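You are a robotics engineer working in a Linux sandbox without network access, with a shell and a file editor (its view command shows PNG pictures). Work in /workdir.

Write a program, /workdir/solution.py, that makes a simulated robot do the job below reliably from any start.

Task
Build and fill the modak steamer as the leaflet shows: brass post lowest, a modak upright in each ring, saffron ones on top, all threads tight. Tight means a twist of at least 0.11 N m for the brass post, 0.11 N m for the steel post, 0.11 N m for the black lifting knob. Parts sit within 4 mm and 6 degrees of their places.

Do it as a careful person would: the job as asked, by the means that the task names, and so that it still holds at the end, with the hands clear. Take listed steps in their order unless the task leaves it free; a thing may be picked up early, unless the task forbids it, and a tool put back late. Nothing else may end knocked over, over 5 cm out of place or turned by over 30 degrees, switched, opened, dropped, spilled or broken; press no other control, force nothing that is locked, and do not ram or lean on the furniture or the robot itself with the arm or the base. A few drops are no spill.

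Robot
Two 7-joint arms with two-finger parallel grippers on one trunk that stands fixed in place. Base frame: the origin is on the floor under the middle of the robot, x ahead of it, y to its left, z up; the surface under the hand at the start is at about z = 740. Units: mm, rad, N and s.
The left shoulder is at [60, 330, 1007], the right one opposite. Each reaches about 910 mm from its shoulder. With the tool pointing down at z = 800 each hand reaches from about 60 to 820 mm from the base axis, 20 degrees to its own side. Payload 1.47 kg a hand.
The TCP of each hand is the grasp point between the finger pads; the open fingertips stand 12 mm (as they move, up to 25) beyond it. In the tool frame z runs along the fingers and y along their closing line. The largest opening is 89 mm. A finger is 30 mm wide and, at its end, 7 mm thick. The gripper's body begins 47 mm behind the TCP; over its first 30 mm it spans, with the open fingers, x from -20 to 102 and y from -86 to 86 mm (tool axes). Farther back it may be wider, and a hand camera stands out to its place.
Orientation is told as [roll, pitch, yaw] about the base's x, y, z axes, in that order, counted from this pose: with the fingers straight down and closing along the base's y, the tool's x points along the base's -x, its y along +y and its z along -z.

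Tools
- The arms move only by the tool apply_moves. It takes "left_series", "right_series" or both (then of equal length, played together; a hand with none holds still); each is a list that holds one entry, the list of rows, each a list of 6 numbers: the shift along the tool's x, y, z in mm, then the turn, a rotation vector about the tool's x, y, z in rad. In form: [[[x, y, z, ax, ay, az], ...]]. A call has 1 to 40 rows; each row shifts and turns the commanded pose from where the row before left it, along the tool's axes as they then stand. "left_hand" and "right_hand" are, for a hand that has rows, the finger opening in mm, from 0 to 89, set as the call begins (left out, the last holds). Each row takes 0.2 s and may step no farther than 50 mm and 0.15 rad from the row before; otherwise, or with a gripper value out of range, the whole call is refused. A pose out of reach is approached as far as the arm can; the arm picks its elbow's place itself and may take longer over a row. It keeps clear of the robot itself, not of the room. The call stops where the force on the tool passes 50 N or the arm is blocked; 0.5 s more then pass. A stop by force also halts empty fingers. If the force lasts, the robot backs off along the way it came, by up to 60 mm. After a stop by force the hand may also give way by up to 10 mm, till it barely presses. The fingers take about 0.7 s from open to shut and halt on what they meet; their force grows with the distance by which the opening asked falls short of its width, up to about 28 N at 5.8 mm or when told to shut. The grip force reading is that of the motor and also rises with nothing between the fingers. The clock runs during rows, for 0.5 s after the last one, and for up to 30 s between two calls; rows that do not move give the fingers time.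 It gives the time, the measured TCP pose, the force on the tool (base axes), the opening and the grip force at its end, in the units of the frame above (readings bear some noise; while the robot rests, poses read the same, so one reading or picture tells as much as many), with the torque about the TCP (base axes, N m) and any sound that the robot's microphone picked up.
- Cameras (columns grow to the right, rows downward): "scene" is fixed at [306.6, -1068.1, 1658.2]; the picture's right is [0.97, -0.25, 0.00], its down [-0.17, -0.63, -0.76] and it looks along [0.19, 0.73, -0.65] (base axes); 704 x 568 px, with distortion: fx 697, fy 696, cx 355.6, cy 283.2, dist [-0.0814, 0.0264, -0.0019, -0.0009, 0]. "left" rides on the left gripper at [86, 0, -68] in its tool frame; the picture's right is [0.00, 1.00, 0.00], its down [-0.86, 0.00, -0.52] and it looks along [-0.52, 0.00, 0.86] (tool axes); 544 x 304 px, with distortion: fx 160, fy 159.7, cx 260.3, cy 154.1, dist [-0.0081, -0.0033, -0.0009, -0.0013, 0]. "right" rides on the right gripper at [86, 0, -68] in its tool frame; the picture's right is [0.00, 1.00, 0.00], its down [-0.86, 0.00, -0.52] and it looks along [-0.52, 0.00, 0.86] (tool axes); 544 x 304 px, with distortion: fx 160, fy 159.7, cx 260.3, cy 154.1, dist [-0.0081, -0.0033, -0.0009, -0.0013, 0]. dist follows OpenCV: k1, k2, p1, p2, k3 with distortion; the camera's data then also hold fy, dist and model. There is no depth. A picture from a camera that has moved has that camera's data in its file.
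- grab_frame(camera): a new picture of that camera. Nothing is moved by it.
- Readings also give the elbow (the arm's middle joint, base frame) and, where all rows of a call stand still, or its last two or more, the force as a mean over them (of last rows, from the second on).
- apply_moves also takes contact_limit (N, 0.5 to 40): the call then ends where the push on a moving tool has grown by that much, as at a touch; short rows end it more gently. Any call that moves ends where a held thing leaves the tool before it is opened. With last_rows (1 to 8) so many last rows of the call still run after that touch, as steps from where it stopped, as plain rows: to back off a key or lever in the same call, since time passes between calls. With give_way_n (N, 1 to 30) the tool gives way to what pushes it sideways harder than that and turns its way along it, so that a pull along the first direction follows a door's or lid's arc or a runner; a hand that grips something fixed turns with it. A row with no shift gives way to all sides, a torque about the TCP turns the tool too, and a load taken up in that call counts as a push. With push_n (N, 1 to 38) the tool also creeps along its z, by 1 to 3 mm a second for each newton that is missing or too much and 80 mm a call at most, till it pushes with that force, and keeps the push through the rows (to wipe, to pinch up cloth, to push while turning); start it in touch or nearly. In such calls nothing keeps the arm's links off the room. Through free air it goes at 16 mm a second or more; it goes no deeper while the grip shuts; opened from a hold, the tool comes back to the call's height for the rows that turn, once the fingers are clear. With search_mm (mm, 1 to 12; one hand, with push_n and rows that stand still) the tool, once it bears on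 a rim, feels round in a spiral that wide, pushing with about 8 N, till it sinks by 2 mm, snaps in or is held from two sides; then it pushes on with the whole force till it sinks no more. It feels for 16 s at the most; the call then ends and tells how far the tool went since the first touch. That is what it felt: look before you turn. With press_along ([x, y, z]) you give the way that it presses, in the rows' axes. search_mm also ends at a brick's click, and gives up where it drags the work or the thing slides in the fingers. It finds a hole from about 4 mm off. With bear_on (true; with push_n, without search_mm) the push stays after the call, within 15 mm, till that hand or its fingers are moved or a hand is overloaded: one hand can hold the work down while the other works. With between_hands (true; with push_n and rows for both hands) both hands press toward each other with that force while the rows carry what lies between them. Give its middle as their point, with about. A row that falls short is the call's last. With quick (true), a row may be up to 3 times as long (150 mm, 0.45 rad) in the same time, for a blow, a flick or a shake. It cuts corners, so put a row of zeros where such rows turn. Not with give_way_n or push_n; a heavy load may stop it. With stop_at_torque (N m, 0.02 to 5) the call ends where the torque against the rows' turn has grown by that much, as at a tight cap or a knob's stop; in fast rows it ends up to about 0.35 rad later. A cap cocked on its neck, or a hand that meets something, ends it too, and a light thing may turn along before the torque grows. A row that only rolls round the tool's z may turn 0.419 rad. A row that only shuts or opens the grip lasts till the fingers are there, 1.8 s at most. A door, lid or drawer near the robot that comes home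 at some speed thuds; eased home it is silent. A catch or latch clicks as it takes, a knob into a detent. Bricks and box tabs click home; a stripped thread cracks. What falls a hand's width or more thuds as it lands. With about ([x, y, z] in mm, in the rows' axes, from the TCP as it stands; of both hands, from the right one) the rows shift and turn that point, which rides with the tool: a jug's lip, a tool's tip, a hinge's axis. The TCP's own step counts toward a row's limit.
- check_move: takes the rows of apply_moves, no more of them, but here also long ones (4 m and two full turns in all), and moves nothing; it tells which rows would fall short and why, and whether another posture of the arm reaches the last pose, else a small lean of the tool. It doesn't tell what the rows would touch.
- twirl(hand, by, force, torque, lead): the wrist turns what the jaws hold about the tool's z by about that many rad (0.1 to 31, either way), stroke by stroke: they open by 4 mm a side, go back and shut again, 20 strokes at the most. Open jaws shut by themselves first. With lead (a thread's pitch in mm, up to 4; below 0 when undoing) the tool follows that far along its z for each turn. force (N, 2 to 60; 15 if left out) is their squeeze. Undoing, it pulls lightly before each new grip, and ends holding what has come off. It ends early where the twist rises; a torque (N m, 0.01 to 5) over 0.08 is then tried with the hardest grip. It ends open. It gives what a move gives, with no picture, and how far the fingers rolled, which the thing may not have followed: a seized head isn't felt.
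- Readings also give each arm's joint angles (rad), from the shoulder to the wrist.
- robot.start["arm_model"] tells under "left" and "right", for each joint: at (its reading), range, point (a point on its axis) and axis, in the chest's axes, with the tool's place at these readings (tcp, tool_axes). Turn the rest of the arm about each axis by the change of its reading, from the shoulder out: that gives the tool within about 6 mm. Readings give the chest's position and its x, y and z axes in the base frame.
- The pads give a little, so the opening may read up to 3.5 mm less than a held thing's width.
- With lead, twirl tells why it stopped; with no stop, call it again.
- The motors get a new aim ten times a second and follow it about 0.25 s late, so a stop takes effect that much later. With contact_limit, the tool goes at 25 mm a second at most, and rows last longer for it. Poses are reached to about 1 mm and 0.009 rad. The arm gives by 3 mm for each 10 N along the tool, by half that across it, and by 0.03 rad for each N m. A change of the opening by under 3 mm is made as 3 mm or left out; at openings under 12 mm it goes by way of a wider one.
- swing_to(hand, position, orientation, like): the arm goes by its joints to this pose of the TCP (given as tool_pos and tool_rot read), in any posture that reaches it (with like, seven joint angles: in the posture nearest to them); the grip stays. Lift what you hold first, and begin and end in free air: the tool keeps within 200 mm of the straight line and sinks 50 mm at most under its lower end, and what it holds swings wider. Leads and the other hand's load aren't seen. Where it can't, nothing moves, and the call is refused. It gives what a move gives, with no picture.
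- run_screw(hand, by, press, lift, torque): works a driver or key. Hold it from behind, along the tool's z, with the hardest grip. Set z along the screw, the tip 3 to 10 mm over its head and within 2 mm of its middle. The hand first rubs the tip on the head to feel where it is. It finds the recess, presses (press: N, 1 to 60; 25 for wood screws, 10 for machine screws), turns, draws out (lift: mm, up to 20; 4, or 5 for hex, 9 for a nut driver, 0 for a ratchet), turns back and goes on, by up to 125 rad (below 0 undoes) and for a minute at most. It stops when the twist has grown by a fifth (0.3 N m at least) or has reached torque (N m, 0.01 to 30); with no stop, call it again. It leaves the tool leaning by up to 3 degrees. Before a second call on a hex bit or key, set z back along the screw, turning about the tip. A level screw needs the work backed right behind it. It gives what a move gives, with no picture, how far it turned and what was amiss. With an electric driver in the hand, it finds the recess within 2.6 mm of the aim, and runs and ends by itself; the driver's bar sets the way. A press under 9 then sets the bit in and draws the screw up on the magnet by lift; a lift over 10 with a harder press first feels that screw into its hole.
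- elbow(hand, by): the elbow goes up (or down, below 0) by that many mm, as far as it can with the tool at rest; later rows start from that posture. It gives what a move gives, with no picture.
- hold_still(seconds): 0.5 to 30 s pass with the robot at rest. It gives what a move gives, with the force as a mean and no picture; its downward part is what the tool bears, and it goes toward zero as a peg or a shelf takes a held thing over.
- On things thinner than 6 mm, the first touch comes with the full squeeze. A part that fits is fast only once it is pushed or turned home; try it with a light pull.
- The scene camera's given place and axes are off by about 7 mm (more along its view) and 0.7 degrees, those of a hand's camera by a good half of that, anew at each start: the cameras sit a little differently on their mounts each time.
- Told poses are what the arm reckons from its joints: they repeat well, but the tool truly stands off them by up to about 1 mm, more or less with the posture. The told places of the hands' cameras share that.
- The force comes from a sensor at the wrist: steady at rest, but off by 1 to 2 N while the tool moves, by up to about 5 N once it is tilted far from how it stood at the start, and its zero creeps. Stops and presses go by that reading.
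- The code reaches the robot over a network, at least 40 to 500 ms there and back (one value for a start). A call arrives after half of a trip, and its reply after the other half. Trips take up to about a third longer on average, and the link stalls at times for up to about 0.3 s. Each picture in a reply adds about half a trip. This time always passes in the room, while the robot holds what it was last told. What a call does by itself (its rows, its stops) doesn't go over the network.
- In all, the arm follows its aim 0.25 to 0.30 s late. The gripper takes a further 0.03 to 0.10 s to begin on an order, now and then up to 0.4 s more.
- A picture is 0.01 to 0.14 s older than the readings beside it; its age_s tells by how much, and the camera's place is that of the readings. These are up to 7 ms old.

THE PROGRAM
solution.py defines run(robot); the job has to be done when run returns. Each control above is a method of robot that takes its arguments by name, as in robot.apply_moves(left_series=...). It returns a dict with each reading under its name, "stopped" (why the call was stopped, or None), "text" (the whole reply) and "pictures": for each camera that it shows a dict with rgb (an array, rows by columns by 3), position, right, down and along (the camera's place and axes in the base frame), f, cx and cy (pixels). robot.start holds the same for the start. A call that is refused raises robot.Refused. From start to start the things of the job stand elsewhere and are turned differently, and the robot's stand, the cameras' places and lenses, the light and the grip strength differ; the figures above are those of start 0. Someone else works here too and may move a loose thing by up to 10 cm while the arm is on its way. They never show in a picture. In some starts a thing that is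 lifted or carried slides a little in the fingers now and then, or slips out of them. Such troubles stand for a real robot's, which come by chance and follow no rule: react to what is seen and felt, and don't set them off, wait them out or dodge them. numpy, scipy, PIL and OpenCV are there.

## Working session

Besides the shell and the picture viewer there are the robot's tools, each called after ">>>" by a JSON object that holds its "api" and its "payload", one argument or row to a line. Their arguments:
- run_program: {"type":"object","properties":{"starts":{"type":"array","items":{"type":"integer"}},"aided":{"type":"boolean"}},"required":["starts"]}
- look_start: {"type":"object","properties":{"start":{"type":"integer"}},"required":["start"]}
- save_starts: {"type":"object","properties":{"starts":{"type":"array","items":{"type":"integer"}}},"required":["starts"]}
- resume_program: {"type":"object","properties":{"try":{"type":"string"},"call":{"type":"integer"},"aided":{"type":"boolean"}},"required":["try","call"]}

Start 0 reads:
t: 0.0
left_tool_pos: [516.5, -3.2, 1019.9]
left_tool_rot: [0.0, 0.0, 0.0]
left_force: [0.0, 0.0, 0.0]
left_torque: [0.0, 0.0, 0.0]
left_grip_width: 88.8
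left_grasp_force: 0.1
left_joint angles: [0.328, 0.323, 0.37, 1.497, -0.119, 1.344, -2.435]
left_elbow: [186.3, 267.0, 1269.1]
right_tool_pos: [430.0, -474.6, 996.0]
right_tool_rot: [0.0, 0.0, 0.002]
right_force: [0.0, 0.0, 0.0]
right_torque: [0.0, 0.0, 0.0]
right_grip_width: 88.8
right_grasp_force: 0.0
right_joint angles: [-1.285, -0.389, 0.801, 2.217, 0.295, 1.218, 2.513]
right_elbow: [73.9, -245.3, 1292.1]
chest position: [-0.1, -0.1, 1007.1]
chest axes: [[1.0, 0.0004, 0.0], [-0.0004, 1.0, 0.0], [0.0, 0.0, 1.0]]
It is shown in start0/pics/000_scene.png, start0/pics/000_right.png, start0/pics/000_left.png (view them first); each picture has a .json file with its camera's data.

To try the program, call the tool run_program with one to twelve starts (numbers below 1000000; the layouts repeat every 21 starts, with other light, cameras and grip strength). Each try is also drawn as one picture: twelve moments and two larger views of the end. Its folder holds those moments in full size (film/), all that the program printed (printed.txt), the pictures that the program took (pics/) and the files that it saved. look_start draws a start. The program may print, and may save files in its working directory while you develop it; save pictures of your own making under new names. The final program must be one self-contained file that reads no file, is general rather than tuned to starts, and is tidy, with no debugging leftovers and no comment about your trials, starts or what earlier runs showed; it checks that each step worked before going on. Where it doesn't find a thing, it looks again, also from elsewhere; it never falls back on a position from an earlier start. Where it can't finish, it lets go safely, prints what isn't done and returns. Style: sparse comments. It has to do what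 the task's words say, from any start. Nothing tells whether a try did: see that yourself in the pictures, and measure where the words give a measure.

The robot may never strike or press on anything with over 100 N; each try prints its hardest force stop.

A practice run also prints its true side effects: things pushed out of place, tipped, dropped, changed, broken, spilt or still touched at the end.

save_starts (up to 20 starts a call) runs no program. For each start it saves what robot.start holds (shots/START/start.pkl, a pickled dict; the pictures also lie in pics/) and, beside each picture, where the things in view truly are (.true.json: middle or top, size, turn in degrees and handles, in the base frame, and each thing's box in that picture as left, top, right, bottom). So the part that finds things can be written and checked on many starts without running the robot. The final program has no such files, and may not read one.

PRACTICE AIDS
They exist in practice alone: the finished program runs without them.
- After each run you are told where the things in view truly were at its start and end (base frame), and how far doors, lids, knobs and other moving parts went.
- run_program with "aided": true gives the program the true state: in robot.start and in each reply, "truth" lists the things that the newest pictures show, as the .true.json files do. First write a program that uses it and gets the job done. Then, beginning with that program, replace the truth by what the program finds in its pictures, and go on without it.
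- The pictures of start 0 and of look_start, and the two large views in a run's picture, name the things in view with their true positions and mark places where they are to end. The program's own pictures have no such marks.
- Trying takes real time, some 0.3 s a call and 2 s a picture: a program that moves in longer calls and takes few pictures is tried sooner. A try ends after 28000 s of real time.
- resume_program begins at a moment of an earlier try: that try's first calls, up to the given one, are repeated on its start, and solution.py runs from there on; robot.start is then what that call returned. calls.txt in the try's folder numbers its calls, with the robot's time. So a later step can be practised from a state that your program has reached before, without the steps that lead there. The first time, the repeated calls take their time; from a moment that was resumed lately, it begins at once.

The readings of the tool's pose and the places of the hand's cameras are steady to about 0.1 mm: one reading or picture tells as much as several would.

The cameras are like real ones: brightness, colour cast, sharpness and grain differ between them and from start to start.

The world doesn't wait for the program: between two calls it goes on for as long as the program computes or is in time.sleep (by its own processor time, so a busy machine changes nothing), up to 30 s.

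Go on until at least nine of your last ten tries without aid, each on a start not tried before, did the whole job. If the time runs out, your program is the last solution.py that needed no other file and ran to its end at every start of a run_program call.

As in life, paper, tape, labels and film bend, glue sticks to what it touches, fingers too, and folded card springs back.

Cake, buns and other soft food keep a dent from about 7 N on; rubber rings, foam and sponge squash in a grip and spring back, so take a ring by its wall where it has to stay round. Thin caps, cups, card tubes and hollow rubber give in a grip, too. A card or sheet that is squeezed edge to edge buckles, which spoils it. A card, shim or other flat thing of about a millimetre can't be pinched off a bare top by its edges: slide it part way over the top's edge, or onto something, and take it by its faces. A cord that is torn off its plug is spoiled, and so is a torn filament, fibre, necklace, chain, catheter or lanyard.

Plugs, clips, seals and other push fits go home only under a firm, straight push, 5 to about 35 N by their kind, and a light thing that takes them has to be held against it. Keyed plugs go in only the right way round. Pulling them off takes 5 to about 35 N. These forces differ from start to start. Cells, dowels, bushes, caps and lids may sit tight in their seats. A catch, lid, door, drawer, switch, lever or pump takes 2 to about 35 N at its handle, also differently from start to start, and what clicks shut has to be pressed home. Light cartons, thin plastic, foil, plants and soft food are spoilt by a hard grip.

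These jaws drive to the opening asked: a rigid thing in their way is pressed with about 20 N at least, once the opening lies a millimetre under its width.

```bash
cd /workdir; ls -laR . | head -50; cat start0/pics/*.json; nproc; free -g; python3 -c "import cv2, scipy, numpy; print(cv2.__version__, scipy.__version__, numpy.__version__)"
```

```text
.:
total 16
drwxr-xr-x  4 agent agent 4096 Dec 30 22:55 .
drwxr-xr-x 22 root  root  4096 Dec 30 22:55 ..
drwxr-xr-x  2 agent agent 4096 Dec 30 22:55 pics
drwxr-xr-x  3 agent agent 4096 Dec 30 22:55 start0

./pics:
total 8
drwxr-xr-x 2 agent agent 4096 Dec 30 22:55 .
drwxr-xr-x 4 agent agent 4096 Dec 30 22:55 ..

./start0:
total 12
drwxr-xr-x 3 agent agent 4096 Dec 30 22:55 .
drwxr-xr-x 4 agent agent 4096 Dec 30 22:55 ..
drwxr-xr-x 2 agent agent 4096 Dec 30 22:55 pics

./start0/pics:
total 1056
drwxr-xr-x 2 agent agent   4096 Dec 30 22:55 .
drwxr-xr-x 3 agent agent   4096 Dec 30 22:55 ..
-rw-r--r-- 1 agent agent    274 Jan  1  1970 000_left.json
-rw-r--r-- 1 agent agent 222423 Jan  1  1970 000_left.png
-rw-r--r-- 1 agent agent    274 Jan  1  1970 000_right.json
-rw-r--r-- 1 agent agent 245165 Jan  1  1970 000_right.png
-rw-r--r-- 1 agent agent    277 Jan  1  1970 000_scene.json
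-rw-r--r-- 1 agent agent 589459 Jan  1  1970 000_scene.png
{"position": [430.4, -2.8, 1087.5], "right": [-0.0008, 1.0, -0.0004], "down": [0.8559, 0.0009, 0.5173], "along": [0.5173, 0.0001, -0.8559], "f": 160.0, "cx": 260.3, "cy": 154.1, "fy": 159.7, "dist": [-0.0081, -0.0033, -0.0009, -0.0013, 0], "model": "radial", "age_s": 0.088}{"position": [343.9, -473.8, 1063.8], "right": [-0.0019, 1.0, 0.0001], "down": [0.8559, 0.0016, 0.5171], "along": [0.5172, 0.001, -0.8559], "f": 160.0, "cx": 260.3, "cy": 154.1, "fy": 159.7, "dist": [-0.0081, -0.0033, -0.0009, -0.0013, 0], "model": "radial", "age_s": 0.094}{"position": [306.6, -1068.1, 1658.2], "right": [0.9676, -0.2525, 0.0], "down": [-0.1651, -0.6329, -0.7564], "along": [0.191, 0.7319, -0.6541], "f": 697.0, "cx": 355.6, "cy": 283.2, "fy": 696.0, "dist": [-0.0814, 0.0264, -0.0019, -0.0009, 0], "model": "radial", "age_s": 0.076}2
               total        used        free      shared  buff/cache   available
Mem:               3           0           3           0           0           3
Swap:              0           0           0
4.12.0 1.16.1 2.3.5
```

View /workdir/start0/pics/000_scene.png

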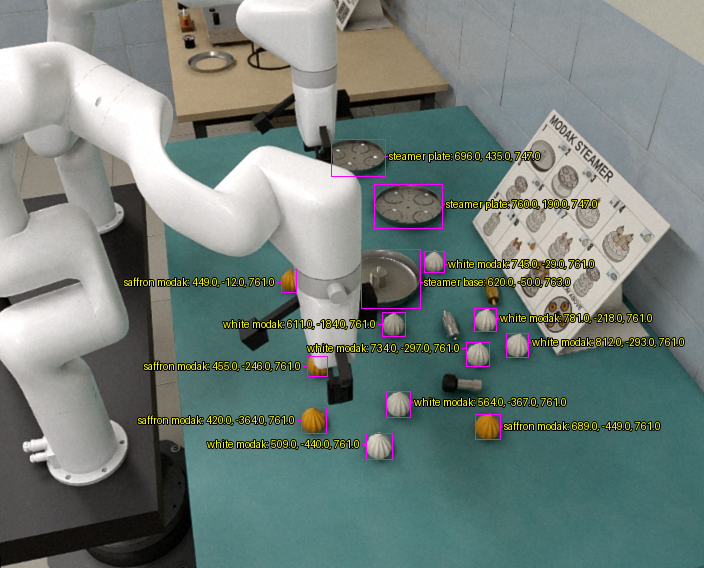

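View /workdir/start0/pics/000_left.png

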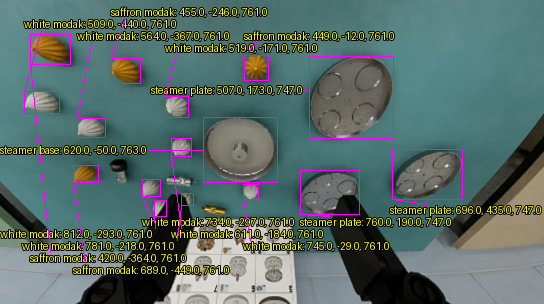

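View /workdir/start0/pics/000_right.png

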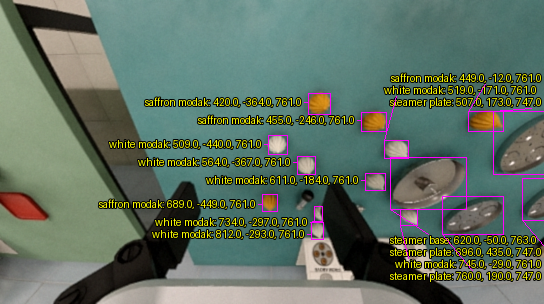

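>>> {"api": "save_starts", "payload": {
  "starts": [0,1,2,3,4,5,6,7,8,9,10,11,12,13,14,15,16,17,18,19]
}}

```text
shots/0: start.pkl, pics/000_scene.true.json, pics/000_right.true.json, pics/000_left.true.json
shots/1: start.pkl, pics/000_scene.true.json, pics/000_right.true.json, pics/000_left.true.json
shots/2: start.pkl, pics/000_scene.true.json, pics/000_right.true.json, pics/000_left.true.json
shots/3: start.pkl, pics/000_scene.true.json, pics/000_right.true.json, pics/000_left.true.json
shots/4: start.pkl, pics/000_scene.true.json, pics/000_right.true.json, pics/000_left.true.json
shots/5: start.pkl, pics/000_scene.true.json, pics/000_right.true.json, pics/000_left.true.json
shots/6: start.pkl, pics/000_scene.true.json, pics/000_right.true.json, pics/000_left.true.json
shots/7: start.pkl, pics/000_scene.true.json, pics/000_right.true.json, pics/000_left.true.json
shots/8: start.pkl, pics/000_scene.true.json, pics/000_right.true.json, pics/000_left.true.json
shots/9: start.pkl, pics/000_scene.true.json, pics/000_right.true.json, pics/000_left.true.json
shots/10: start.pkl, pics/000_scene.true.json, pics/000_right.true.json, pics/000_left.true.json
shots/11: start.pkl, pics/000_scene.true.json, pics/000_right.true.json, pics/000_left.true.json
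shots/12: start.pkl, pics/000_scene.true.json, pics/000_right.true.json, pics/000_left.true.json
shots/13: start.pkl, pics/000_scene.true.json, pics/000_right.true.json, pics/000_left.true.json
shots/14: start.pkl, pics/000_scene.true.json, pics/000_right.true.json, pics/000_left.true.json
shots/15: start.pkl, pics/000_scene.true.json, pics/000_right.true.json, pics/000_left.true.json
shots/16: start.pkl, pics/000_scene.true.json, pics/000_right.true.json, pics/000_left.true.json
shots/17: start.pkl, pics/000_scene.true.json, pics/000_right.true.json, pics/000_left.true.json
shots/18: start.pkl, pics/000_scene.true.json, pics/000_right.true.json, pics/000_left.true.json
shots/19: start.pkl, pics/000_scene.true.json, pics/000_right.true.json, pics/000_left.true.json
```

>>> {"api": "look_start", "payload": {
  "start": 1
}}

```text
t: 0.0
left_tool_pos: [440.9, 230.2, 1004.0]
left_tool_rot: [0.0, 0.0, 0.0]
left_force: [0.0, 0.0, 0.0]
left_torque: [0.0, 0.0, 0.0]
left_grip_width: 88.7
left_grasp_force: 0.0
left_joint angles: [1.353, -0.501, -0.925, 2.199, -0.41, 1.285, -2.527]
left_elbow: [75.9, 449.1, 1279.1]
right_tool_pos: [435.9, -156.4, 1039.0]
right_tool_rot: [0.0, 0.0, 0.0]
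right_force: [0.0, 0.0, 0.0]
right_torque: [0.0, 0.0, 0.0]
right_grip_width: 88.7
right_grasp_force: 0.1
right_joint angles: [1.45, -0.368, -0.869, 2.058, -0.288, 1.339, -2.459]
right_elbow: [90.9, -408.2, 1292.1]
chest position: [0.1, -0.0, 1006.8]
chest axes: [[1.0, 0.0004, 0.0], [-0.0004, 1.0, 0.0], [0.0, 0.0, 1.0]]
pictures: runs/002_start1/pics/000_scene.png, runs/002_start1/pics/000_right.png, runs/002_start1/pics/000_left.png
```

```bash
cd /workdir; ls -R shots/0; cat shots/0/pics/000_scene.true.json; echo; cat shots/0/pics/000_left.true.json; python3 -c "
import pickle
s=pickle.load(open('shots/0/start.pkl','rb'))
for k,v in s.items():
    if k!='pictures': print(k,repr(v))
for k,v in s['pictures'].items():
    print(k,{a:(b if a!='rgb' else b.shape) for a,b in v.items()})
"
```

```text
shots/0:
pics
start.pkl

shots/0/pics:
000_left.json
000_left.png
000_left.true.json
000_right.json
000_right.png
000_right.true.json
000_scene.json
000_scene.png
000_scene.true.json
{"time_s": 0.0, "things": [{"name": "steamer base", "centre": [620.0, -50.0, 763.0], "size": [166.0, 166.0, 46.0], "yaw": -90.0, "tilt": 0, "foot_top_z": [740.0, 786.0], "box": [361, 249, 420, 308]}, {"name": "steamer plate", "centre": [507.0, 173.0, 747.0], "size": [156.0, 156.0, 15.0], "yaw": -123.0, "tilt": 0, "foot_top_z": [740.0, 755.0]}, {"name": "white modak", "centre": [519.0, -171.0, 761.0], "size": [40.0, 40.0, 43.0], "yaw": -167.0, "tilt": 0, "foot_top_z": [740.0, 783.0]}, {"name": "white modak", "centre": [734.0, -297.0, 761.0], "size": [40.0, 40.0, 43.0], "yaw": -178.0, "tilt": 0, "foot_top_z": [740.0, 783.0], "box": [466, 342, 489, 366]}, {"name": "white modak", "centre": [564.0, -367.0, 761.0], "size": [40.0, 40.0, 43.0], "yaw": 107.0, "tilt": 0, "foot_top_z": [740.0, 783.0], "box":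 [386, 391, 410, 417]}, {"name": "white modak", "centre": [611.0, -184.0, 761.0], "size": [40.0, 40.0, 43.0], "yaw": 165.0, "tilt": 0, "foot_top_z": [740.0, 783.0], "box": [382, 312, 405, 336]}, {"name": "steamer plate", "centre": [696.0, 435.0, 747.0], "size": [156.0, 156.0, 15.0], "yaw": -34.0, "tilt": 0, "foot_top_z": [740.0, 755.0], "box": [331, 139, 385, 176]}, {"name": "white modak", "centre": [745.0, -29.0, 761.0], "size": [40.0, 40.0, 43.0], "yaw": 79.0, "tilt": 0, "foot_top_z": [740.0, 783.0], "box": [424, 251, 444, 272]}, {"name": "white modak", "centre": [509.0, -440.0, 761.0], "size": [40.0, 40.0, 43.0], "yaw": -174.0, "tilt": 0, "foot_top_z": [740.0, 783.0], "box": [366, 433, 392, 459]}, {"name": "white modak", "centre": [812.0, -293.0, 761.0], "size": [40.0, 40.0, 43.0], "yaw": -104.0, "tilt": 0, "foot_top_z": [740.0, 783.0], "box": [506, 333, 528, 357]}, {"name": "white modak", "centre": [781.0, -218.0, 761.0], "size": [40.0, 40.0, 43.0], "yaw": 0.0, "tilt": 0, "foot_top_z": [740.0, 783.0], "box": [474, 308, 496, 331]}, {"name": "steamer plate", "centre": [760.0, 190.0, 747.0], "size": [156.0, 156.0, 15.0], "yaw": -65.0, "tilt": 0, "foot_top_z": [740.0, 755.0], "box": [374, 184, 442, 228]}, {"name": "saffron modak", "centre": [455.0, -246.0, 761.0], "size": [40.0, 40.0, 43.0], "yaw": 47.0, "tilt": 0, "foot_top_z": [740.0, 783.0], "box": [307, 356, 327, 376]}, {"name": "saffron modak", "centre": [420.0, -364.0, 761.0], "size": [40.0, 40.0, 43.0], "yaw": -63.0, "tilt": 0, "foot_top_z": [740.0, 783.0], "box": [301, 407, 326, 433]}, {"name": "saffron modak", "centre": [689.0, -449.0, 761.0], "size": [40.0, 40.0, 43.0], "yaw": -5.0, "tilt": 0, "foot_top_z": [740.0, 783.0], "box": [475, 414, 500, 439]}, {"name": "saffron modak", "centre": [449.0, -12.0, 761.0],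 "size": [40.0, 40.0, 43.0], "yaw": -53.0, "tilt": 0, "foot_top_z": [740.0, 783.0], "box": [281, 269, 296, 292]}]}
{"time_s": 0.0, "things": [{"name": "steamer base", "centre": [620.0, -50.0, 763.0], "size": [166.0, 166.0, 46.0], "yaw": -90.0, "tilt": 0, "foot_top_z": [740.0, 786.0], "box": [203, 117, 277, 182]}, {"name": "steamer plate", "centre": [507.0, 173.0, 747.0], "size": [156.0, 156.0, 15.0], "yaw": -123.0, "tilt": 0, "foot_top_z": [740.0, 755.0], "box": [309, 56, 393, 138]}, {"name": "white modak", "centre": [519.0, -171.0, 761.0], "size": [40.0, 40.0, 43.0], "yaw": -167.0, "tilt": 0, "foot_top_z": [740.0, 783.0], "box": [165, 96, 188, 117]}, {"name": "white modak", "centre": [734.0, -297.0, 761.0], "size": [40.0, 40.0, 43.0], "yaw": -178.0, "tilt": 0, "foot_top_z": [740.0, 783.0], "box": [142, 179, 160, 196]}, {"name": "white modak", "centre": [564.0, -367.0, 761.0], "size": [40.0, 40.0, 43.0], "yaw": 107.0, "tilt": 0, "foot_top_z": [740.0, 783.0], "box": [77, 118, 105, 137]}, {"name": "white modak", "centre": [611.0, -184.0, 761.0], "size": [40.0, 40.0, 43.0], "yaw": 165.0, "tilt": 0, "foot_top_z": [740.0, 783.0], "box": [171, 138, 191, 156]}, {"name": "steamer plate", "centre": [696.0, 435.0, 747.0], "size": [156.0, 156.0, 15.0], "yaw": -34.0, "tilt": 0, "foot_top_z": [740.0, 755.0], "box": [392, 149, 462, 199]}, {"name": "white modak", "centre": [745.0, -29.0, 761.0], "size": [40.0, 40.0, 43.0], "yaw": 79.0, "tilt": 0, "foot_top_z": [740.0, 783.0], "box": [243, 184, 258, 199]}, {"name": "white modak", "centre": [509.0, -440.0, 761.0], "size": [40.0, 40.0, 43.0], "yaw": -174.0, "tilt": 0, "foot_top_z": [740.0, 783.0], "box": [24, 91, 59, 113]}, {"name": "white modak", "centre": [812.0, -293.0, 761.0], "size": [40.0, 40.0, 43.0], "yaw": -104.0, "tilt": 0, "foot_top_z":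 [740.0, 783.0], "box": [154, 200, 166, 216]}, {"name": "white modak", "centre": [781.0, -218.0, 761.0], "size": [40.0, 40.0, 43.0], "yaw": 0.0, "tilt": 0, "foot_top_z": [740.0, 783.0], "box": [181, 193, 193, 205]}, {"name": "steamer plate", "centre": [760.0, 190.0, 747.0], "size": [156.0, 156.0, 15.0], "yaw": -65.0, "tilt": 0, "foot_top_z": [740.0, 755.0], "box": [300, 170, 359, 214]}, {"name": "saffron modak", "centre": [455.0, -246.0, 761.0], "size": [40.0, 40.0, 43.0], "yaw": 47.0, "tilt": 0, "foot_top_z": [740.0, 783.0], "box": [111, 58, 140, 83]}, {"name": "saffron modak", "centre": [420.0, -364.0, 761.0], "size": [40.0, 40.0, 43.0], "yaw": -63.0, "tilt": 0, "foot_top_z": [740.0, 783.0], "box": [30, 34, 70, 64]}, {"name": "saffron modak", "centre": [689.0, -449.0, 761.0], "size": [40.0, 40.0, 43.0], "yaw": -5.0, "tilt": 0, "foot_top_z": [740.0, 783.0], "box": [73, 165, 98, 182]}, {"name": "saffron modak", "centre": [449.0, -12.0, 761.0], "size": [40.0, 40.0, 43.0], "yaw": -53.0, "tilt": 0, "foot_top_z": [740.0, 783.0], "box": [244, 55, 268, 80]}]}stopped None
text 't: 0.0\nleft_tool_pos: [516.5, -3.2, 1019.9]\nleft_tool_rot: [0.0, 0.0, 0.0]\nleft_force: [0.0, 0.0, 0.0]\nleft_torque: [0.0, 0.0, 0.0]\nleft_grip_width: 88.8\nleft_grasp_force: 0.1\nleft_joint angles: [0.328, 0.323, 0.37, 1.497, -0.119, 1.344, -2.435]\nleft_elbow: [186.3, 267.0, 1269.1]\nright_tool_pos: [430.0, -474.6, 996.0]\nright_tool_rot: [0.0, 0.0, 0.002]\nright_force: [0.0, 0.0, 0.0]\nright_torque: [0.0, 0.0, 0.0]\nright_grip_width: 88.8\nright_grasp_force: 0.0\nright_joint angles: [-1.285, -0.389, 0.801, 2.217, 0.295, 1.218, 2.513]\nright_elbow: [73.9, -245.3, 1292.1]\nchest position: [-0.1, -0.1, 1007.1]\nchest axes: [[1.0, 0.0004, 0.0], [-0.0004, 1.0, 0.0], [0.0, 0.0, 1.0]]'
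t 0.0
left_tool_pos [516.5, -3.2, 1019.9]
left_tool_rot [0.0, 0.0, 0.0]
left_force [0.0, 0.0, 0.0]
left_torque [0.0, 0.0, 0.0]
left_grip_width 88.8
left_grasp_force 0.1
left_joint angles [0.328, 0.323, 0.37, 1.497, -0.119, 1.344, -2.435]
left_elbow [186.3, 267.0, 1269.1]
right_tool_pos [430.0, -474.6, 996.0]
right_tool_rot [0.0, 0.0, 0.002]
right_force [0.0, 0.0, 0.0]
right_torque [0.0, 0.0, 0.0]
right_grip_width 88.8
right_grasp_force 0.0
right_joint angles [-1.285, -0.389, 0.801, 2.217, 0.295, 1.218, 2.513]
right_elbow [73.9, -245.3, 1292.1]
chest position [-0.1, -0.1, 1007.1]
chest axes [[1.0, 0.0004, 0.0], [-0.0004, 1.0, 0.0], [0.0, 0.0, 1.0]]
arm_model {'left': {'at': [0.32847, 0.32358, 0.36966, 1.49732, -0.11833, 1.34338, -2.43386], 'range': [[-3.05433, 3.05433], [-2.02458, 2.05949], [-3.05433, 3.05433], [-0.05236, 3.15905], [-3.05433, 3.05433], [-1.65806, 3.10669], [-3.05433, 3.05433]], 'point': [[60.0, 330.0, 0.0], [60.0, 330.0, 0.0], [148.2, 299.9, 277.8], [186.0, 267.0, 262.2], [458.8, 45.9, 259.7], [458.8, 45.9, 259.7], [516.5, -3.5, 162.7]], 'axis': [[0.0, 0.0, -1.0], [0.3226, 0.9465, 0.0], [-0.301, 0.1026, -0.9481], [0.625, 0.7722, -0.1149], [-0.7404, 0.6329, 0.2261], [0.6498, 0.7601, 0.0001], [0.0005, -0.0005, 1.0]], 'slides': [False, False, False, False, False, False, False], 'tcp': [516.4, -3.4, 12.9], 'tool_axes': [[-1.0, -0.0004, 0.0005], [-0.0004, 1.0, 0.0005], [-0.0005, 0.0005, -1.0]]}, 'right': {'at': [-1.28509, -0.38956, 0.80163, 2.21709, 0.29531, 1.21824, 2.51258], 'range': [[-3.05433, 3.05433], [-2.02458, 2.05949], [-3.05433, 3.05433], [-0.05236, 3.15905], [-3.05433, 3.05433], [-1.65806, 3.10669], [-3.05433, 3.05433]], 'point': [[60.0, -330.0, 0.0], [60.0, -330.0, 0.0], [28.6, -223.2, 271.1], [74.4, -245.0, 284.9], [368.5, -430.5, 235.9], [368.5,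 -430.5, 235.9], [430.0, -475.0, 138.8]], 'axis': [[0.0, 0.0, 1.0], [0.9595, 0.2818, 0.0], [-0.107, 0.3644, 0.9251], [0.4801, 0.8337, -0.2728], [0.7595, -0.5507, -0.3463], [0.5871, 0.8096, 0.0002], [-0.0007, 0.0008, -1.0]], 'slides': [False, False, False, False, False, False, False], 'tcp': [429.9, -474.9, -11.0], 'tool_axes': [[-1.0, -0.0016, 0.0007], [-0.0016, 1.0, 0.0008], [-0.0007, 0.0008, -1.0]]}}
scene {'position': array([  306.6, -1068.1,  1658.2]), 'right': array([ 0.9676, -0.2525,  0.    ]), 'down': array([-0.1651, -0.6329, -0.7564]), 'along': array([ 0.191 ,  0.7319, -0.6541]), 'f': 697.0, 'cx': 355.6, 'cy': 283.2, 'fy': 696.0, 'dist': array([-0.0814,  0.0264, -0.0019, -0.0009,  0.    ]), 'model': 'radial', 'age_s': 0.076, 'rgb': (568, 704, 3)}
right {'position': array([ 343.9, -473.8, 1063.8]), 'right': array([-1.9e-03,  1.0e+00,  1.0e-04]), 'down': array([0.8559, 0.0016, 0.5171]), 'along': array([ 0.5172,  0.001 , -0.8559]), 'f': 160.0, 'cx': 260.3, 'cy': 154.1, 'fy': 159.7, 'dist': array([-0.0081, -0.0033, -0.0009, -0.0013,  0.    ]), 'model': 'radial', 'age_s': 0.094, 'rgb': (304, 544, 3)}
left {'position': array([ 430.4,   -2.8, 1087.5]), 'right': array([-8.e-04,  1.e+00, -4.e-04]), 'down': array([0.8559, 0.0009, 0.5173]), 'along': array([ 5.173e-01,  1.000e-04, -8.559e-01]), 'f': 160.0, 'cx': 260.3, 'cy': 154.1, 'fy': 159.7, 'dist': array([-0.0081, -0.0033, -0.0009, -0.0013,  0.    ]), 'model': 'radial', 'age_s': 0.088, 'rgb': (304, 544, 3)}
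```

View /workdir/runs/002_start1/pics/000_scene.png

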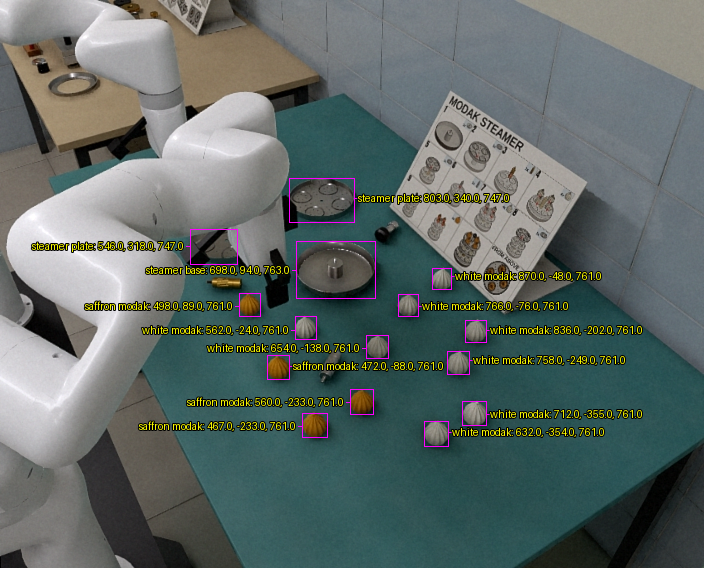

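>>> {"api": "save_starts", "payload": {
  "starts": [20]
}}

```text
shots/20: start.pkl, pics/000_scene.true.json, pics/000_right.true.json, pics/000_left.true.json
```

```bash
cd /workdir; mkdir -p tmp; cat > tmp/mont.py <<'E'
import pickle, numpy as np, cv2, json
ims=[]
for i in range(21):
    s=pickle.load(open(f'shots/{i}/start.pkl','rb'))
    im=s['pictures']['scene']['rgb'][:,:,::-1].copy()
    cv2.putText(im,str(i),(10,40),0,1.2,(0,0,255),2)
    ims.append(im)
    names={}
    for c in ['scene','left','right']:
        for t in json.load(open(f'shots/{i}/pics/000_{c}.true.json'))['things']:
            names[(t['name'],tuple(t['centre']))]=t
    from collections import Counter
    print(i,dict(Counter(k[0] for k in names)),s['left_tool_pos'],s['right_tool_pos'],s['pictures']['scene']['position'],s['pictures']['scene']['f'],s['pictures']['left']['f'],s['pictures']['left']['rgb'].shape)
for k in range(0,21,6):
    g=ims[k:k+6]
    while len(g)<6: g.append(np.zeros_like(ims[0]))
    cv2.imwrite(f'tmp/m{k}.png',np.vstack([np.hstack(g[:3]),np.hstack(g[3:])]))
E
python3 tmp/mont.py
```

```text
0 {'steamer base': 1, 'steamer plate': 3, 'white modak': 8, 'saffron modak': 4} [516.5, -3.2, 1019.9] [430.0, -474.6, 996.0] [  306.6 -1068.1  1658.2] 697.0 160.0 (304, 544, 3)
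1 {'steamer base': 1, 'steamer plate': 3, 'white modak': 8, 'saffron modak': 4} [440.9, 230.2, 1004.0] [435.9, -156.4, 1039.0] [ 155.9 -871.1 1710.2] 697.0 160.0 (304, 544, 3)
2 {'steamer base': 1, 'steamer plate': 3, 'white modak': 8, 'saffron modak': 4} [473.6, 246.8, 988.8] [469.3, -644.3, 1025.8] [  55.5 -519.  1791.2] 697.0 160.0 (304, 544, 3)
3 {'steamer base': 1, 'steamer plate': 3, 'white modak': 8, 'saffron modak': 4} [383.8, 77.6, 1085.2] [389.0, -250.4, 1059.0] [ -19.  1475.  1795.1] 697.0 160.0 (304, 544, 3)
4 {'steamer base': 1, 'steamer plate': 3, 'white modak': 8, 'saffron modak': 4} [419.6, 195.6, 1065.7] [467.5, -263.9, 987.1] [ 132.2  956.8 1391.4] 557.7 160.0 (304, 544, 3)
5 {'steamer base': 1, 'steamer plate': 3, 'white modak': 8, 'saffron modak': 4} [389.8, 37.5, 1075.5] [406.8, -345.4, 1025.1] [ 341.1  523.3 1694.7] 541.2 160.0 (304, 544, 3)
6 {'steamer base': 1, 'steamer plate': 3, 'white modak': 8, 'saffron modak': 4} [384.8, 74.3, 1061.8] [511.0, -328.6, 1034.4] [ 112.1  722.  1453.3] 545.1 160.0 (304, 544, 3)
7 {'steamer base': 1, 'steamer plate': 3, 'white modak': 8, 'saffron modak': 4} [430.1, 170.8, 1004.6] [416.9, -201.1, 1016.7] [ 461.2 -472.9 1638. ] 578.4 160.0 (304, 544, 3)
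8 {'steamer base': 1, 'steamer plate': 3, 'white modak': 8, 'saffron modak': 4} [372.3, 119.7, 1082.8] [591.1, -308.5, 999.9] [ 385.6  815.1 1534.7] 512.2 160.0 (304, 544, 3)
9 {'steamer base': 1, 'steamer plate': 3, 'white modak': 8, 'saffron modak': 4} [453.5, 261.6, 1004.5] [442.5, -134.8, 1046.4] [  38.2 -776.8 2234.2] 697.0 160.0 (304, 544, 3)
10 {'steamer base': 1, 'steamer plate': 3, 'white modak': 8, 'saffron modak': 4} [457.4, 300.0, 1059.5] [429.1, -173.1, 999.4] [ 328.7 -918.8 1651.6] 697.0 160.0 (304, 544, 3)
11 {'steamer base': 1, 'steamer plate': 3, 'white modak': 8, 'saffron modak': 4} [422.8, 188.2, 1073.6] [432.2, -165.1, 1072.6] [ 336.7  919.  1605.9] 449.6 160.0 (304, 544, 3)
12 {'steamer base': 1, 'steamer plate': 3, 'white modak': 8, 'saffron modak': 4} [447.9, 116.0, 1041.1] [464.9, -232.8, 1014.8] [ 267.9  993.2 1435.5] 578.3 160.0 (304, 544, 3)
13 {'steamer base': 1, 'steamer plate': 3, 'white modak': 8, 'saffron modak': 4} [455.7, 230.8, 989.4] [383.9, -566.8, 1078.1] [ 161.7 -595.  1742. ] 699.9 160.0 (304, 544, 3)
14 {'steamer base': 1, 'steamer plate': 3, 'white modak': 8, 'saffron modak': 4} [400.8, 230.8, 1088.1] [451.8, -99.5, 989.3] [ 244.   920.4 1443.2] 511.4 160.0 (304, 544, 3)
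15 {'steamer base': 1, 'steamer plate': 3, 'white modak': 8, 'saffron modak': 4} [412.2, 211.5, 1058.4] [442.9, -134.7, 986.2] [  97.1  911.1 1501.3] 470.4 160.0 (304, 544, 3)
16 {'steamer base': 1, 'steamer plate': 3, 'white modak': 8, 'saffron modak': 4} [433.6, 161.8, 1044.6] [435.4, -156.4, 1016.8] [ 306.3 -705.6 1973.9] 697.0 160.0 (304, 544, 3)
17 {'steamer base': 1, 'steamer plate': 3, 'white modak': 8, 'saffron modak': 4} [373.0, 119.6, 1084.7] [412.5, -210.5, 1060.1] [ 362.5 -727.5 1495.3] 604.9 160.0 (304, 544, 3)
18 {'steamer base': 1, 'steamer plate': 3, 'white modak': 8, 'saffron modak': 4} [385.6, 68.0, 1061.1] [556.4, -287.0, 980.6] [ 340.7  815.9 1723.5] 454.0 160.0 (304, 544, 3)
19 {'steamer base': 1, 'steamer plate': 3, 'white modak': 8, 'saffron modak': 4} [482.3, 203.5, 995.8] [418.7, -196.5, 1009.6] [ 163.3 -820.7 1843. ] 697.0 160.0 (304, 544, 3)
20 {'steamer base': 1, 'steamer plate': 3, 'white modak': 8, 'saffron modak': 4} [462.7, 7.3, 1008.8] [460.9, -444.7, 993.5] [ 110.8 -839.9 1934.3] 697.0 160.0 (304, 544, 3)
```

View /workdir/tmp/m0.png

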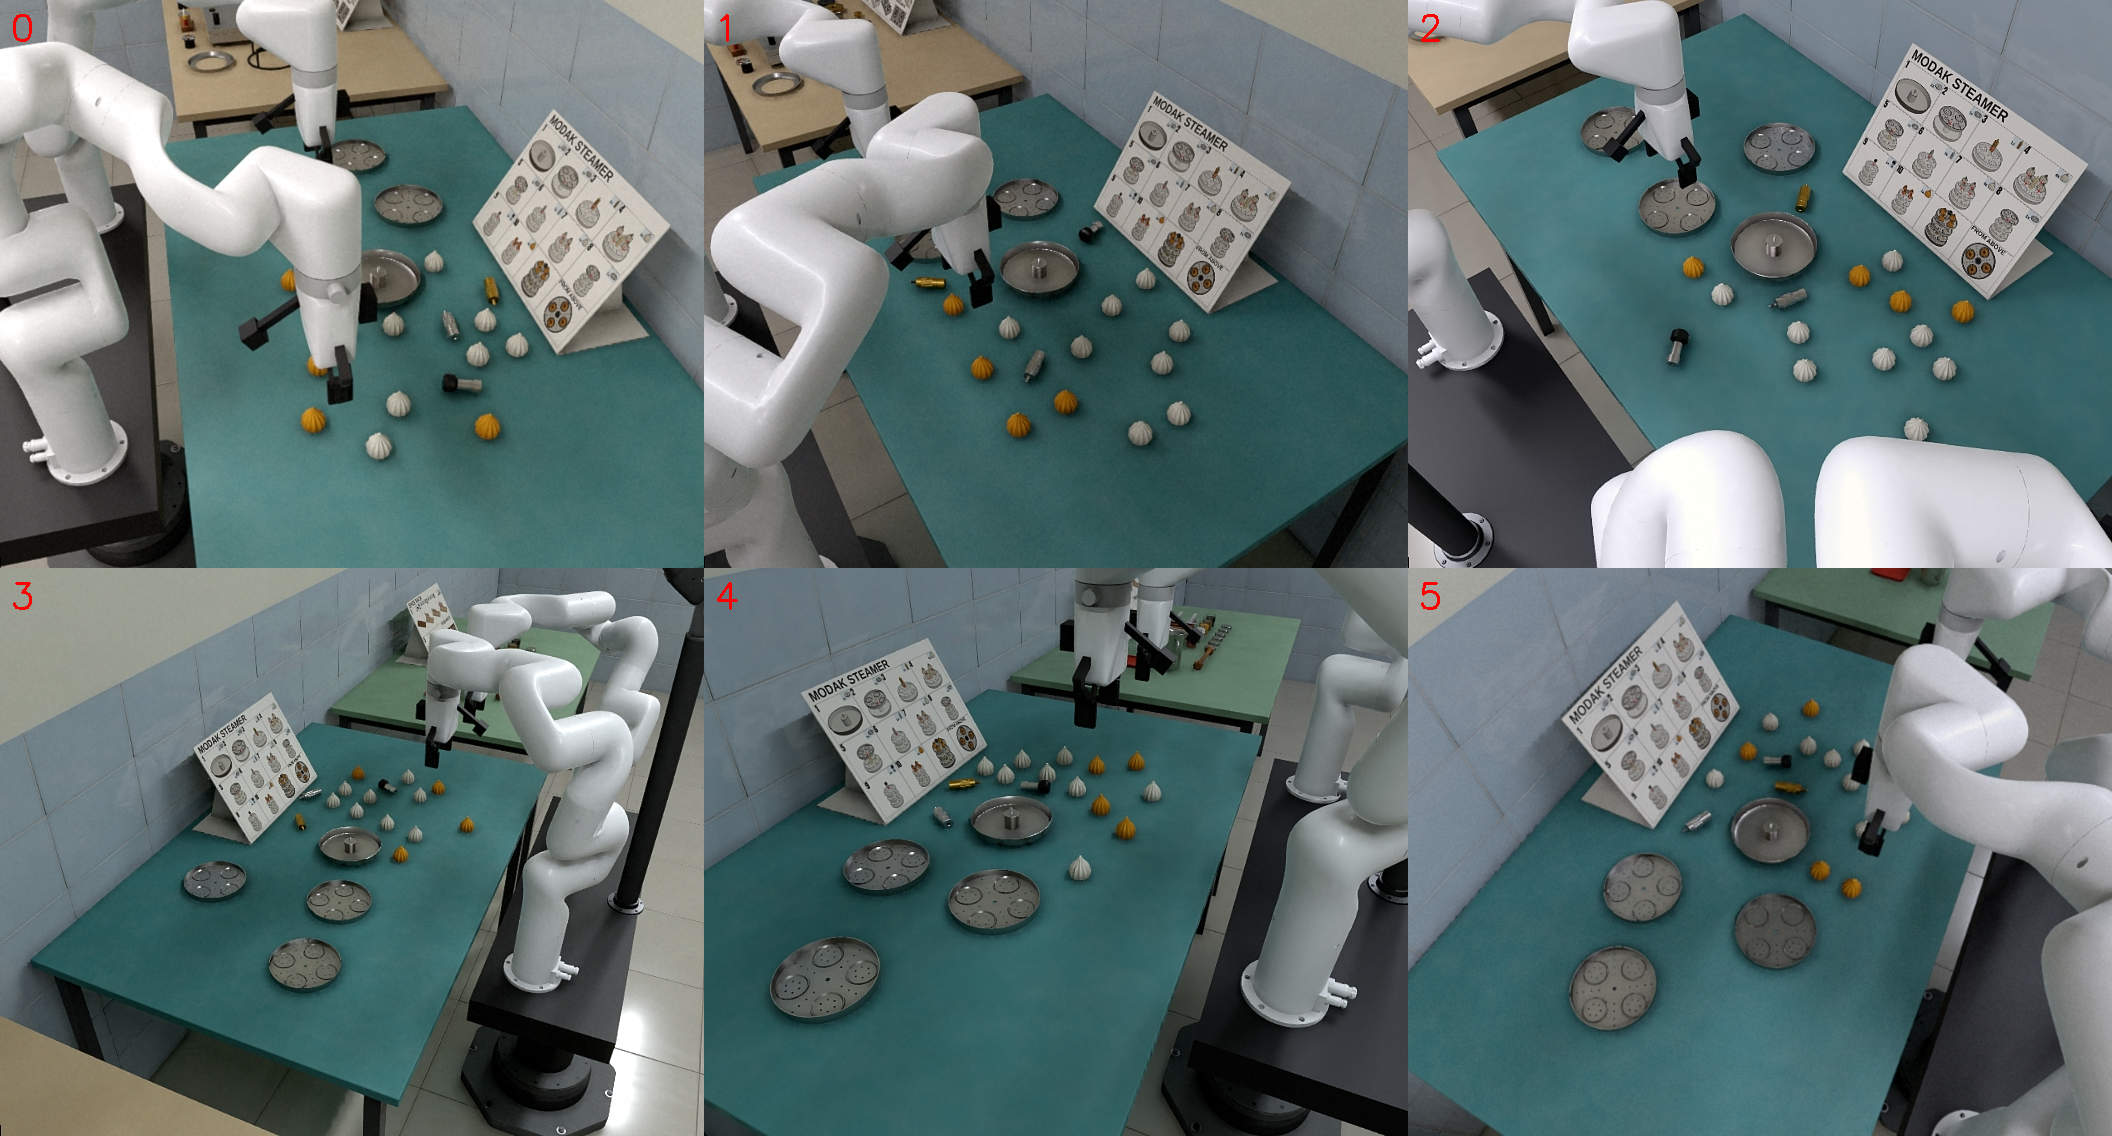

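```bash
cd /workdir; cat > tmp/top.py <<'E'
import pickle, numpy as np, cv2, json
def project(c,P):
    d=P-np.array(c['position']); R=np.array([c['right'],c['down'],c['along']])
    q=d@R.T; x=q[...,0]/q[...,2]; y=q[...,1]/q[...,2]
    k1,k2,p1,p2,k3=c['dist']; r2=x*x+y*y; s=1+k1*r2+k2*r2*r2+k3*r2**3
    xd=x*s+2*p1*x*y+p2*(r2+2*x*x); yd=y*s+p1*(r2+2*y*y)+2*p2*x*y
    return np.stack([c['f']*xd+c['cx'],c['fy']*yd+c['cy']],-1)
ims=[]
for i in range(21):
    s=pickle.load(open(f'shots/{i}/start.pkl','rb'))
    c=s['pictures']['scene']
    X,Y=np.meshgrid(np.arange(1050,250,-3.),np.arange(700,-700,-3.),indexing='ij')
    P=np.stack([X,Y,np.full_like(X,748)],-1)
    uv=project(c,P).astype(np.float32)
    im=cv2.remap(c['rgb'][:,:,::-1].copy(),uv[...,0],uv[...,1],cv2.INTER_LINEAR)
    cv2.putText(im,str(i),(10,30),0,1,(0,0,255),2)
    ims.append(im)
    names={}
    for cc in ['scene','left','right']:
        for t in json.load(open(f'shots/{i}/pics/000_{cc}.true.json'))['things']:
            names[(t['name'],tuple(t['centre']))]=t
    b=[t for t in names.values() if t['name']=='steamer base'][0]
    pl=[t['centre'][:2] for t in names.values() if t['name']=='steamer plate']
    m=np.array([t['centre'][:2] for t in names.values() if 'modak' in t['name']])
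    D=np.linalg.norm(m[:,None]-m[None],axis=2)+np.eye(12)*1e3
    print(i,b['centre'],b['size'],b['yaw'],b['foot_top_z'],pl,m.min(0),m.max(0),D.min().round(),np.linalg.norm(m-b['centre'][:2],axis=1).min().round(), set(tuple(t['size']) for t in names.values() if t is not b))
while len(ims)<24: ims.append(np.zeros_like(ims[0]))
cv2.imwrite('tmp/top.png',np.vstack([np.hstack(ims[k:k+4]) for k in range(0,24,4)]))
E
python3 tmp/top.py
```

```text
0 [620.0, -50.0, 763.0] [166.0, 166.0, 46.0] -90.0 [740.0, 786.0] [[507.0, 173.0], [696.0, 435.0], [760.0, 190.0]] [ 420. -449.] [812. -12.] 78.0 127.0 {(156.0, 156.0, 15.0), (40.0, 40.0, 43.0)}
1 [698.0, 94.0, 763.0] [166.0, 166.0, 46.0] 0.0 [740.0, 786.0] [[546.0, 318.0], [732.0, 579.0], [803.0, 340.0]] [ 467. -355.] [870.  89.] 80.0 180.0 {(156.0, 156.0, 15.0), (40.0, 40.0, 43.0)}
2 [620.0, 150.0, 763.0] [166.0, 166.0, 46.0] -90.0 [740.0, 786.0] [[536.0, 360.0], [560.0, 641.0], [811.0, 365.0]] [ 468. -294.] [793. 207.] 74.0 150.0 {(156.0, 156.0, 15.0), (40.0, 40.0, 43.0)}
3 [613.0, 64.0, 763.0] [166.0, 166.0, 46.0] -91.0 [740.0, 786.0] [[543.0, 284.0], [518.0, 514.0], [864.0, 339.0]] [ 355. -363.] [759.  47.] 78.0 139.0 {(156.0, 156.0, 15.0), (40.0, 40.0, 43.0)}
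4 [629.0, 101.0, 763.0] [166.0, 166.0, 46.0] -91.0 [740.0, 786.0] [[541.0, 329.0], [681.0, 586.0], [770.0, 327.0]] [ 397. -258.] [796. 195.] 65.0 193.0 {(156.0, 156.0, 15.0), (40.0, 40.0, 43.0)}
5 [620.0, -79.0, 763.0] [166.0, 166.0, 46.0] -90.0 [740.0, 786.0] [[508.0, 121.0], [720.0, 359.0], [789.0, 159.0]] [ 384. -467.] [799. -31.] 69.0 140.0 {(156.0, 156.0, 15.0), (40.0, 40.0, 43.0)}
6 [620.0, 0.0, 763.0] [166.0, 166.0, 46.0] -90.0 [740.0, 786.0] [[546.0, 208.0], [618.0, 467.0], [781.0, 228.0]] [ 399. -452.] [814. -28.] 67.0 152.0 {(156.0, 156.0, 15.0), (40.0, 40.0, 43.0)}
7 [509.0, 167.0, 763.0] [166.0, 166.0, 46.0] 98.0 [740.0, 786.0] [[508.0, 399.0], [577.0, 649.0], [744.0, 363.0]] [ 314. -273.] [819.  54.] 76.0 200.0 {(156.0, 156.0, 15.0), (40.0, 40.0, 43.0)}
8 [645.0, 51.0, 763.0] [166.0, 166.0, 46.0] -95.0 [740.0, 786.0] [[575.0, 245.0], [590.0, 445.0], [884.0, 299.0]] [ 403. -284.] [824. 254.] 87.0 150.0 {(156.0, 156.0, 15.0), (40.0, 40.0, 43.0)}
9 [620.0, 250.0, 763.0] [166.0, 166.0, 46.0] -90.0 [740.0, 786.0] [[371.0, 396.0], [703.0, 697.0], [700.0, 503.0]] [ 364. -244.] [775. 240.] 69.0 139.0 {(156.0, 156.0, 15.0), (40.0, 40.0, 43.0)}
10 [620.0, 150.0, 763.0] [166.0, 166.0, 46.0] -90.0 [740.0, 786.0] [[434.0, 378.0], [640.0, 590.0], [681.0, 375.0]] [ 356. -315.] [795. 221.] 76.0 153.0 {(156.0, 156.0, 15.0), (40.0, 40.0, 43.0)}
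11 [617.0, 126.0, 763.0] [166.0, 166.0, 46.0] -90.0 [740.0, 786.0] [[463.0, 383.0], [471.0, 624.0], [699.0, 352.0]] [ 340. -305.] [809. 133.] 64.0 137.0 {(156.0, 156.0, 15.0), (40.0, 40.0, 43.0)}
12 [612.0, 37.0, 763.0] [166.0, 166.0, 46.0] -91.0 [740.0, 786.0] [[482.0, 251.0], [694.0, 536.0], [706.0, 281.0]] [ 339. -412.] [800.  88.] 72.0 157.0 {(156.0, 156.0, 15.0), (40.0, 40.0, 43.0)}
13 [590.0, 137.0, 763.0] [166.0, 166.0, 46.0] -2.0 [740.0, 786.0] [[481.0, 381.0], [537.0, 616.0], [748.0, 399.0]] [ 361. -284.] [812. 230.] 73.0 158.0 {(156.0, 156.0, 15.0), (40.0, 40.0, 43.0)}
14 [620.0, 150.0, 763.0] [166.0, 166.0, 46.0] -90.0 [740.0, 786.0] [[538.0, 335.0], [609.0, 540.0], [782.0, 400.0]] [ 337. -245.] [820. 168.] 69.0 132.0 {(156.0, 156.0, 15.0), (40.0, 40.0, 43.0)}
15 [620.0, 150.0, 763.0] [166.0, 166.0, 46.0] -90.0 [740.0, 786.0] [[504.0, 367.0], [539.0, 639.0], [795.0, 396.0]] [ 404. -280.] [774. 136.] 73.0 123.0 {(156.0, 156.0, 15.0), (40.0, 40.0, 43.0)}
16 [588.0, 80.0, 763.0] [166.0, 166.0, 46.0] 110.0 [740.0, 786.0] [[505.0, 311.0], [639.0, 578.0], [745.0, 359.0]] [ 352. -330.] [800. 142.] 82.0 172.0 {(156.0, 156.0, 15.0), (40.0, 40.0, 43.0)}
17 [680.0, 34.0, 763.0] [166.0, 166.0, 46.0] -87.0 [740.0, 786.0] [[458.0, 168.0], [581.0, 401.0], [816.0, 298.0]] [ 388. -440.] [820. -34.] 75.0 142.0 {(156.0, 156.0, 15.0), (40.0, 40.0, 43.0)}
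18 [614.0, 25.0, 763.0] [166.0, 166.0, 46.0] -83.0 [740.0, 786.0] [[541.0, 252.0], [635.0, 551.0], [798.0, 303.0]] [ 384. -348.] [872. -37.] 76.0 149.0 {(156.0, 156.0, 15.0), (40.0, 40.0, 43.0)}
19 [602.0, 44.0, 763.0] [166.0, 166.0, 46.0] -88.0 [740.0, 786.0] [[451.0, 255.0], [656.0, 531.0], [774.0, 264.0]] [ 468. -394.] [825. -59.] 74.0 177.0 {(156.0, 156.0, 15.0), (40.0, 40.0, 43.0)}
20 [620.0, -50.0, 763.0] [166.0, 166.0, 46.0] -90.0 [740.0, 786.0] [[486.0, 165.0], [634.0, 403.0], [814.0, 183.0]] [ 393. -535.] [758.   5.] 75.0 137.0 {(156.0, 156.0, 15.0), (40.0, 40.0, 43.0)}
```

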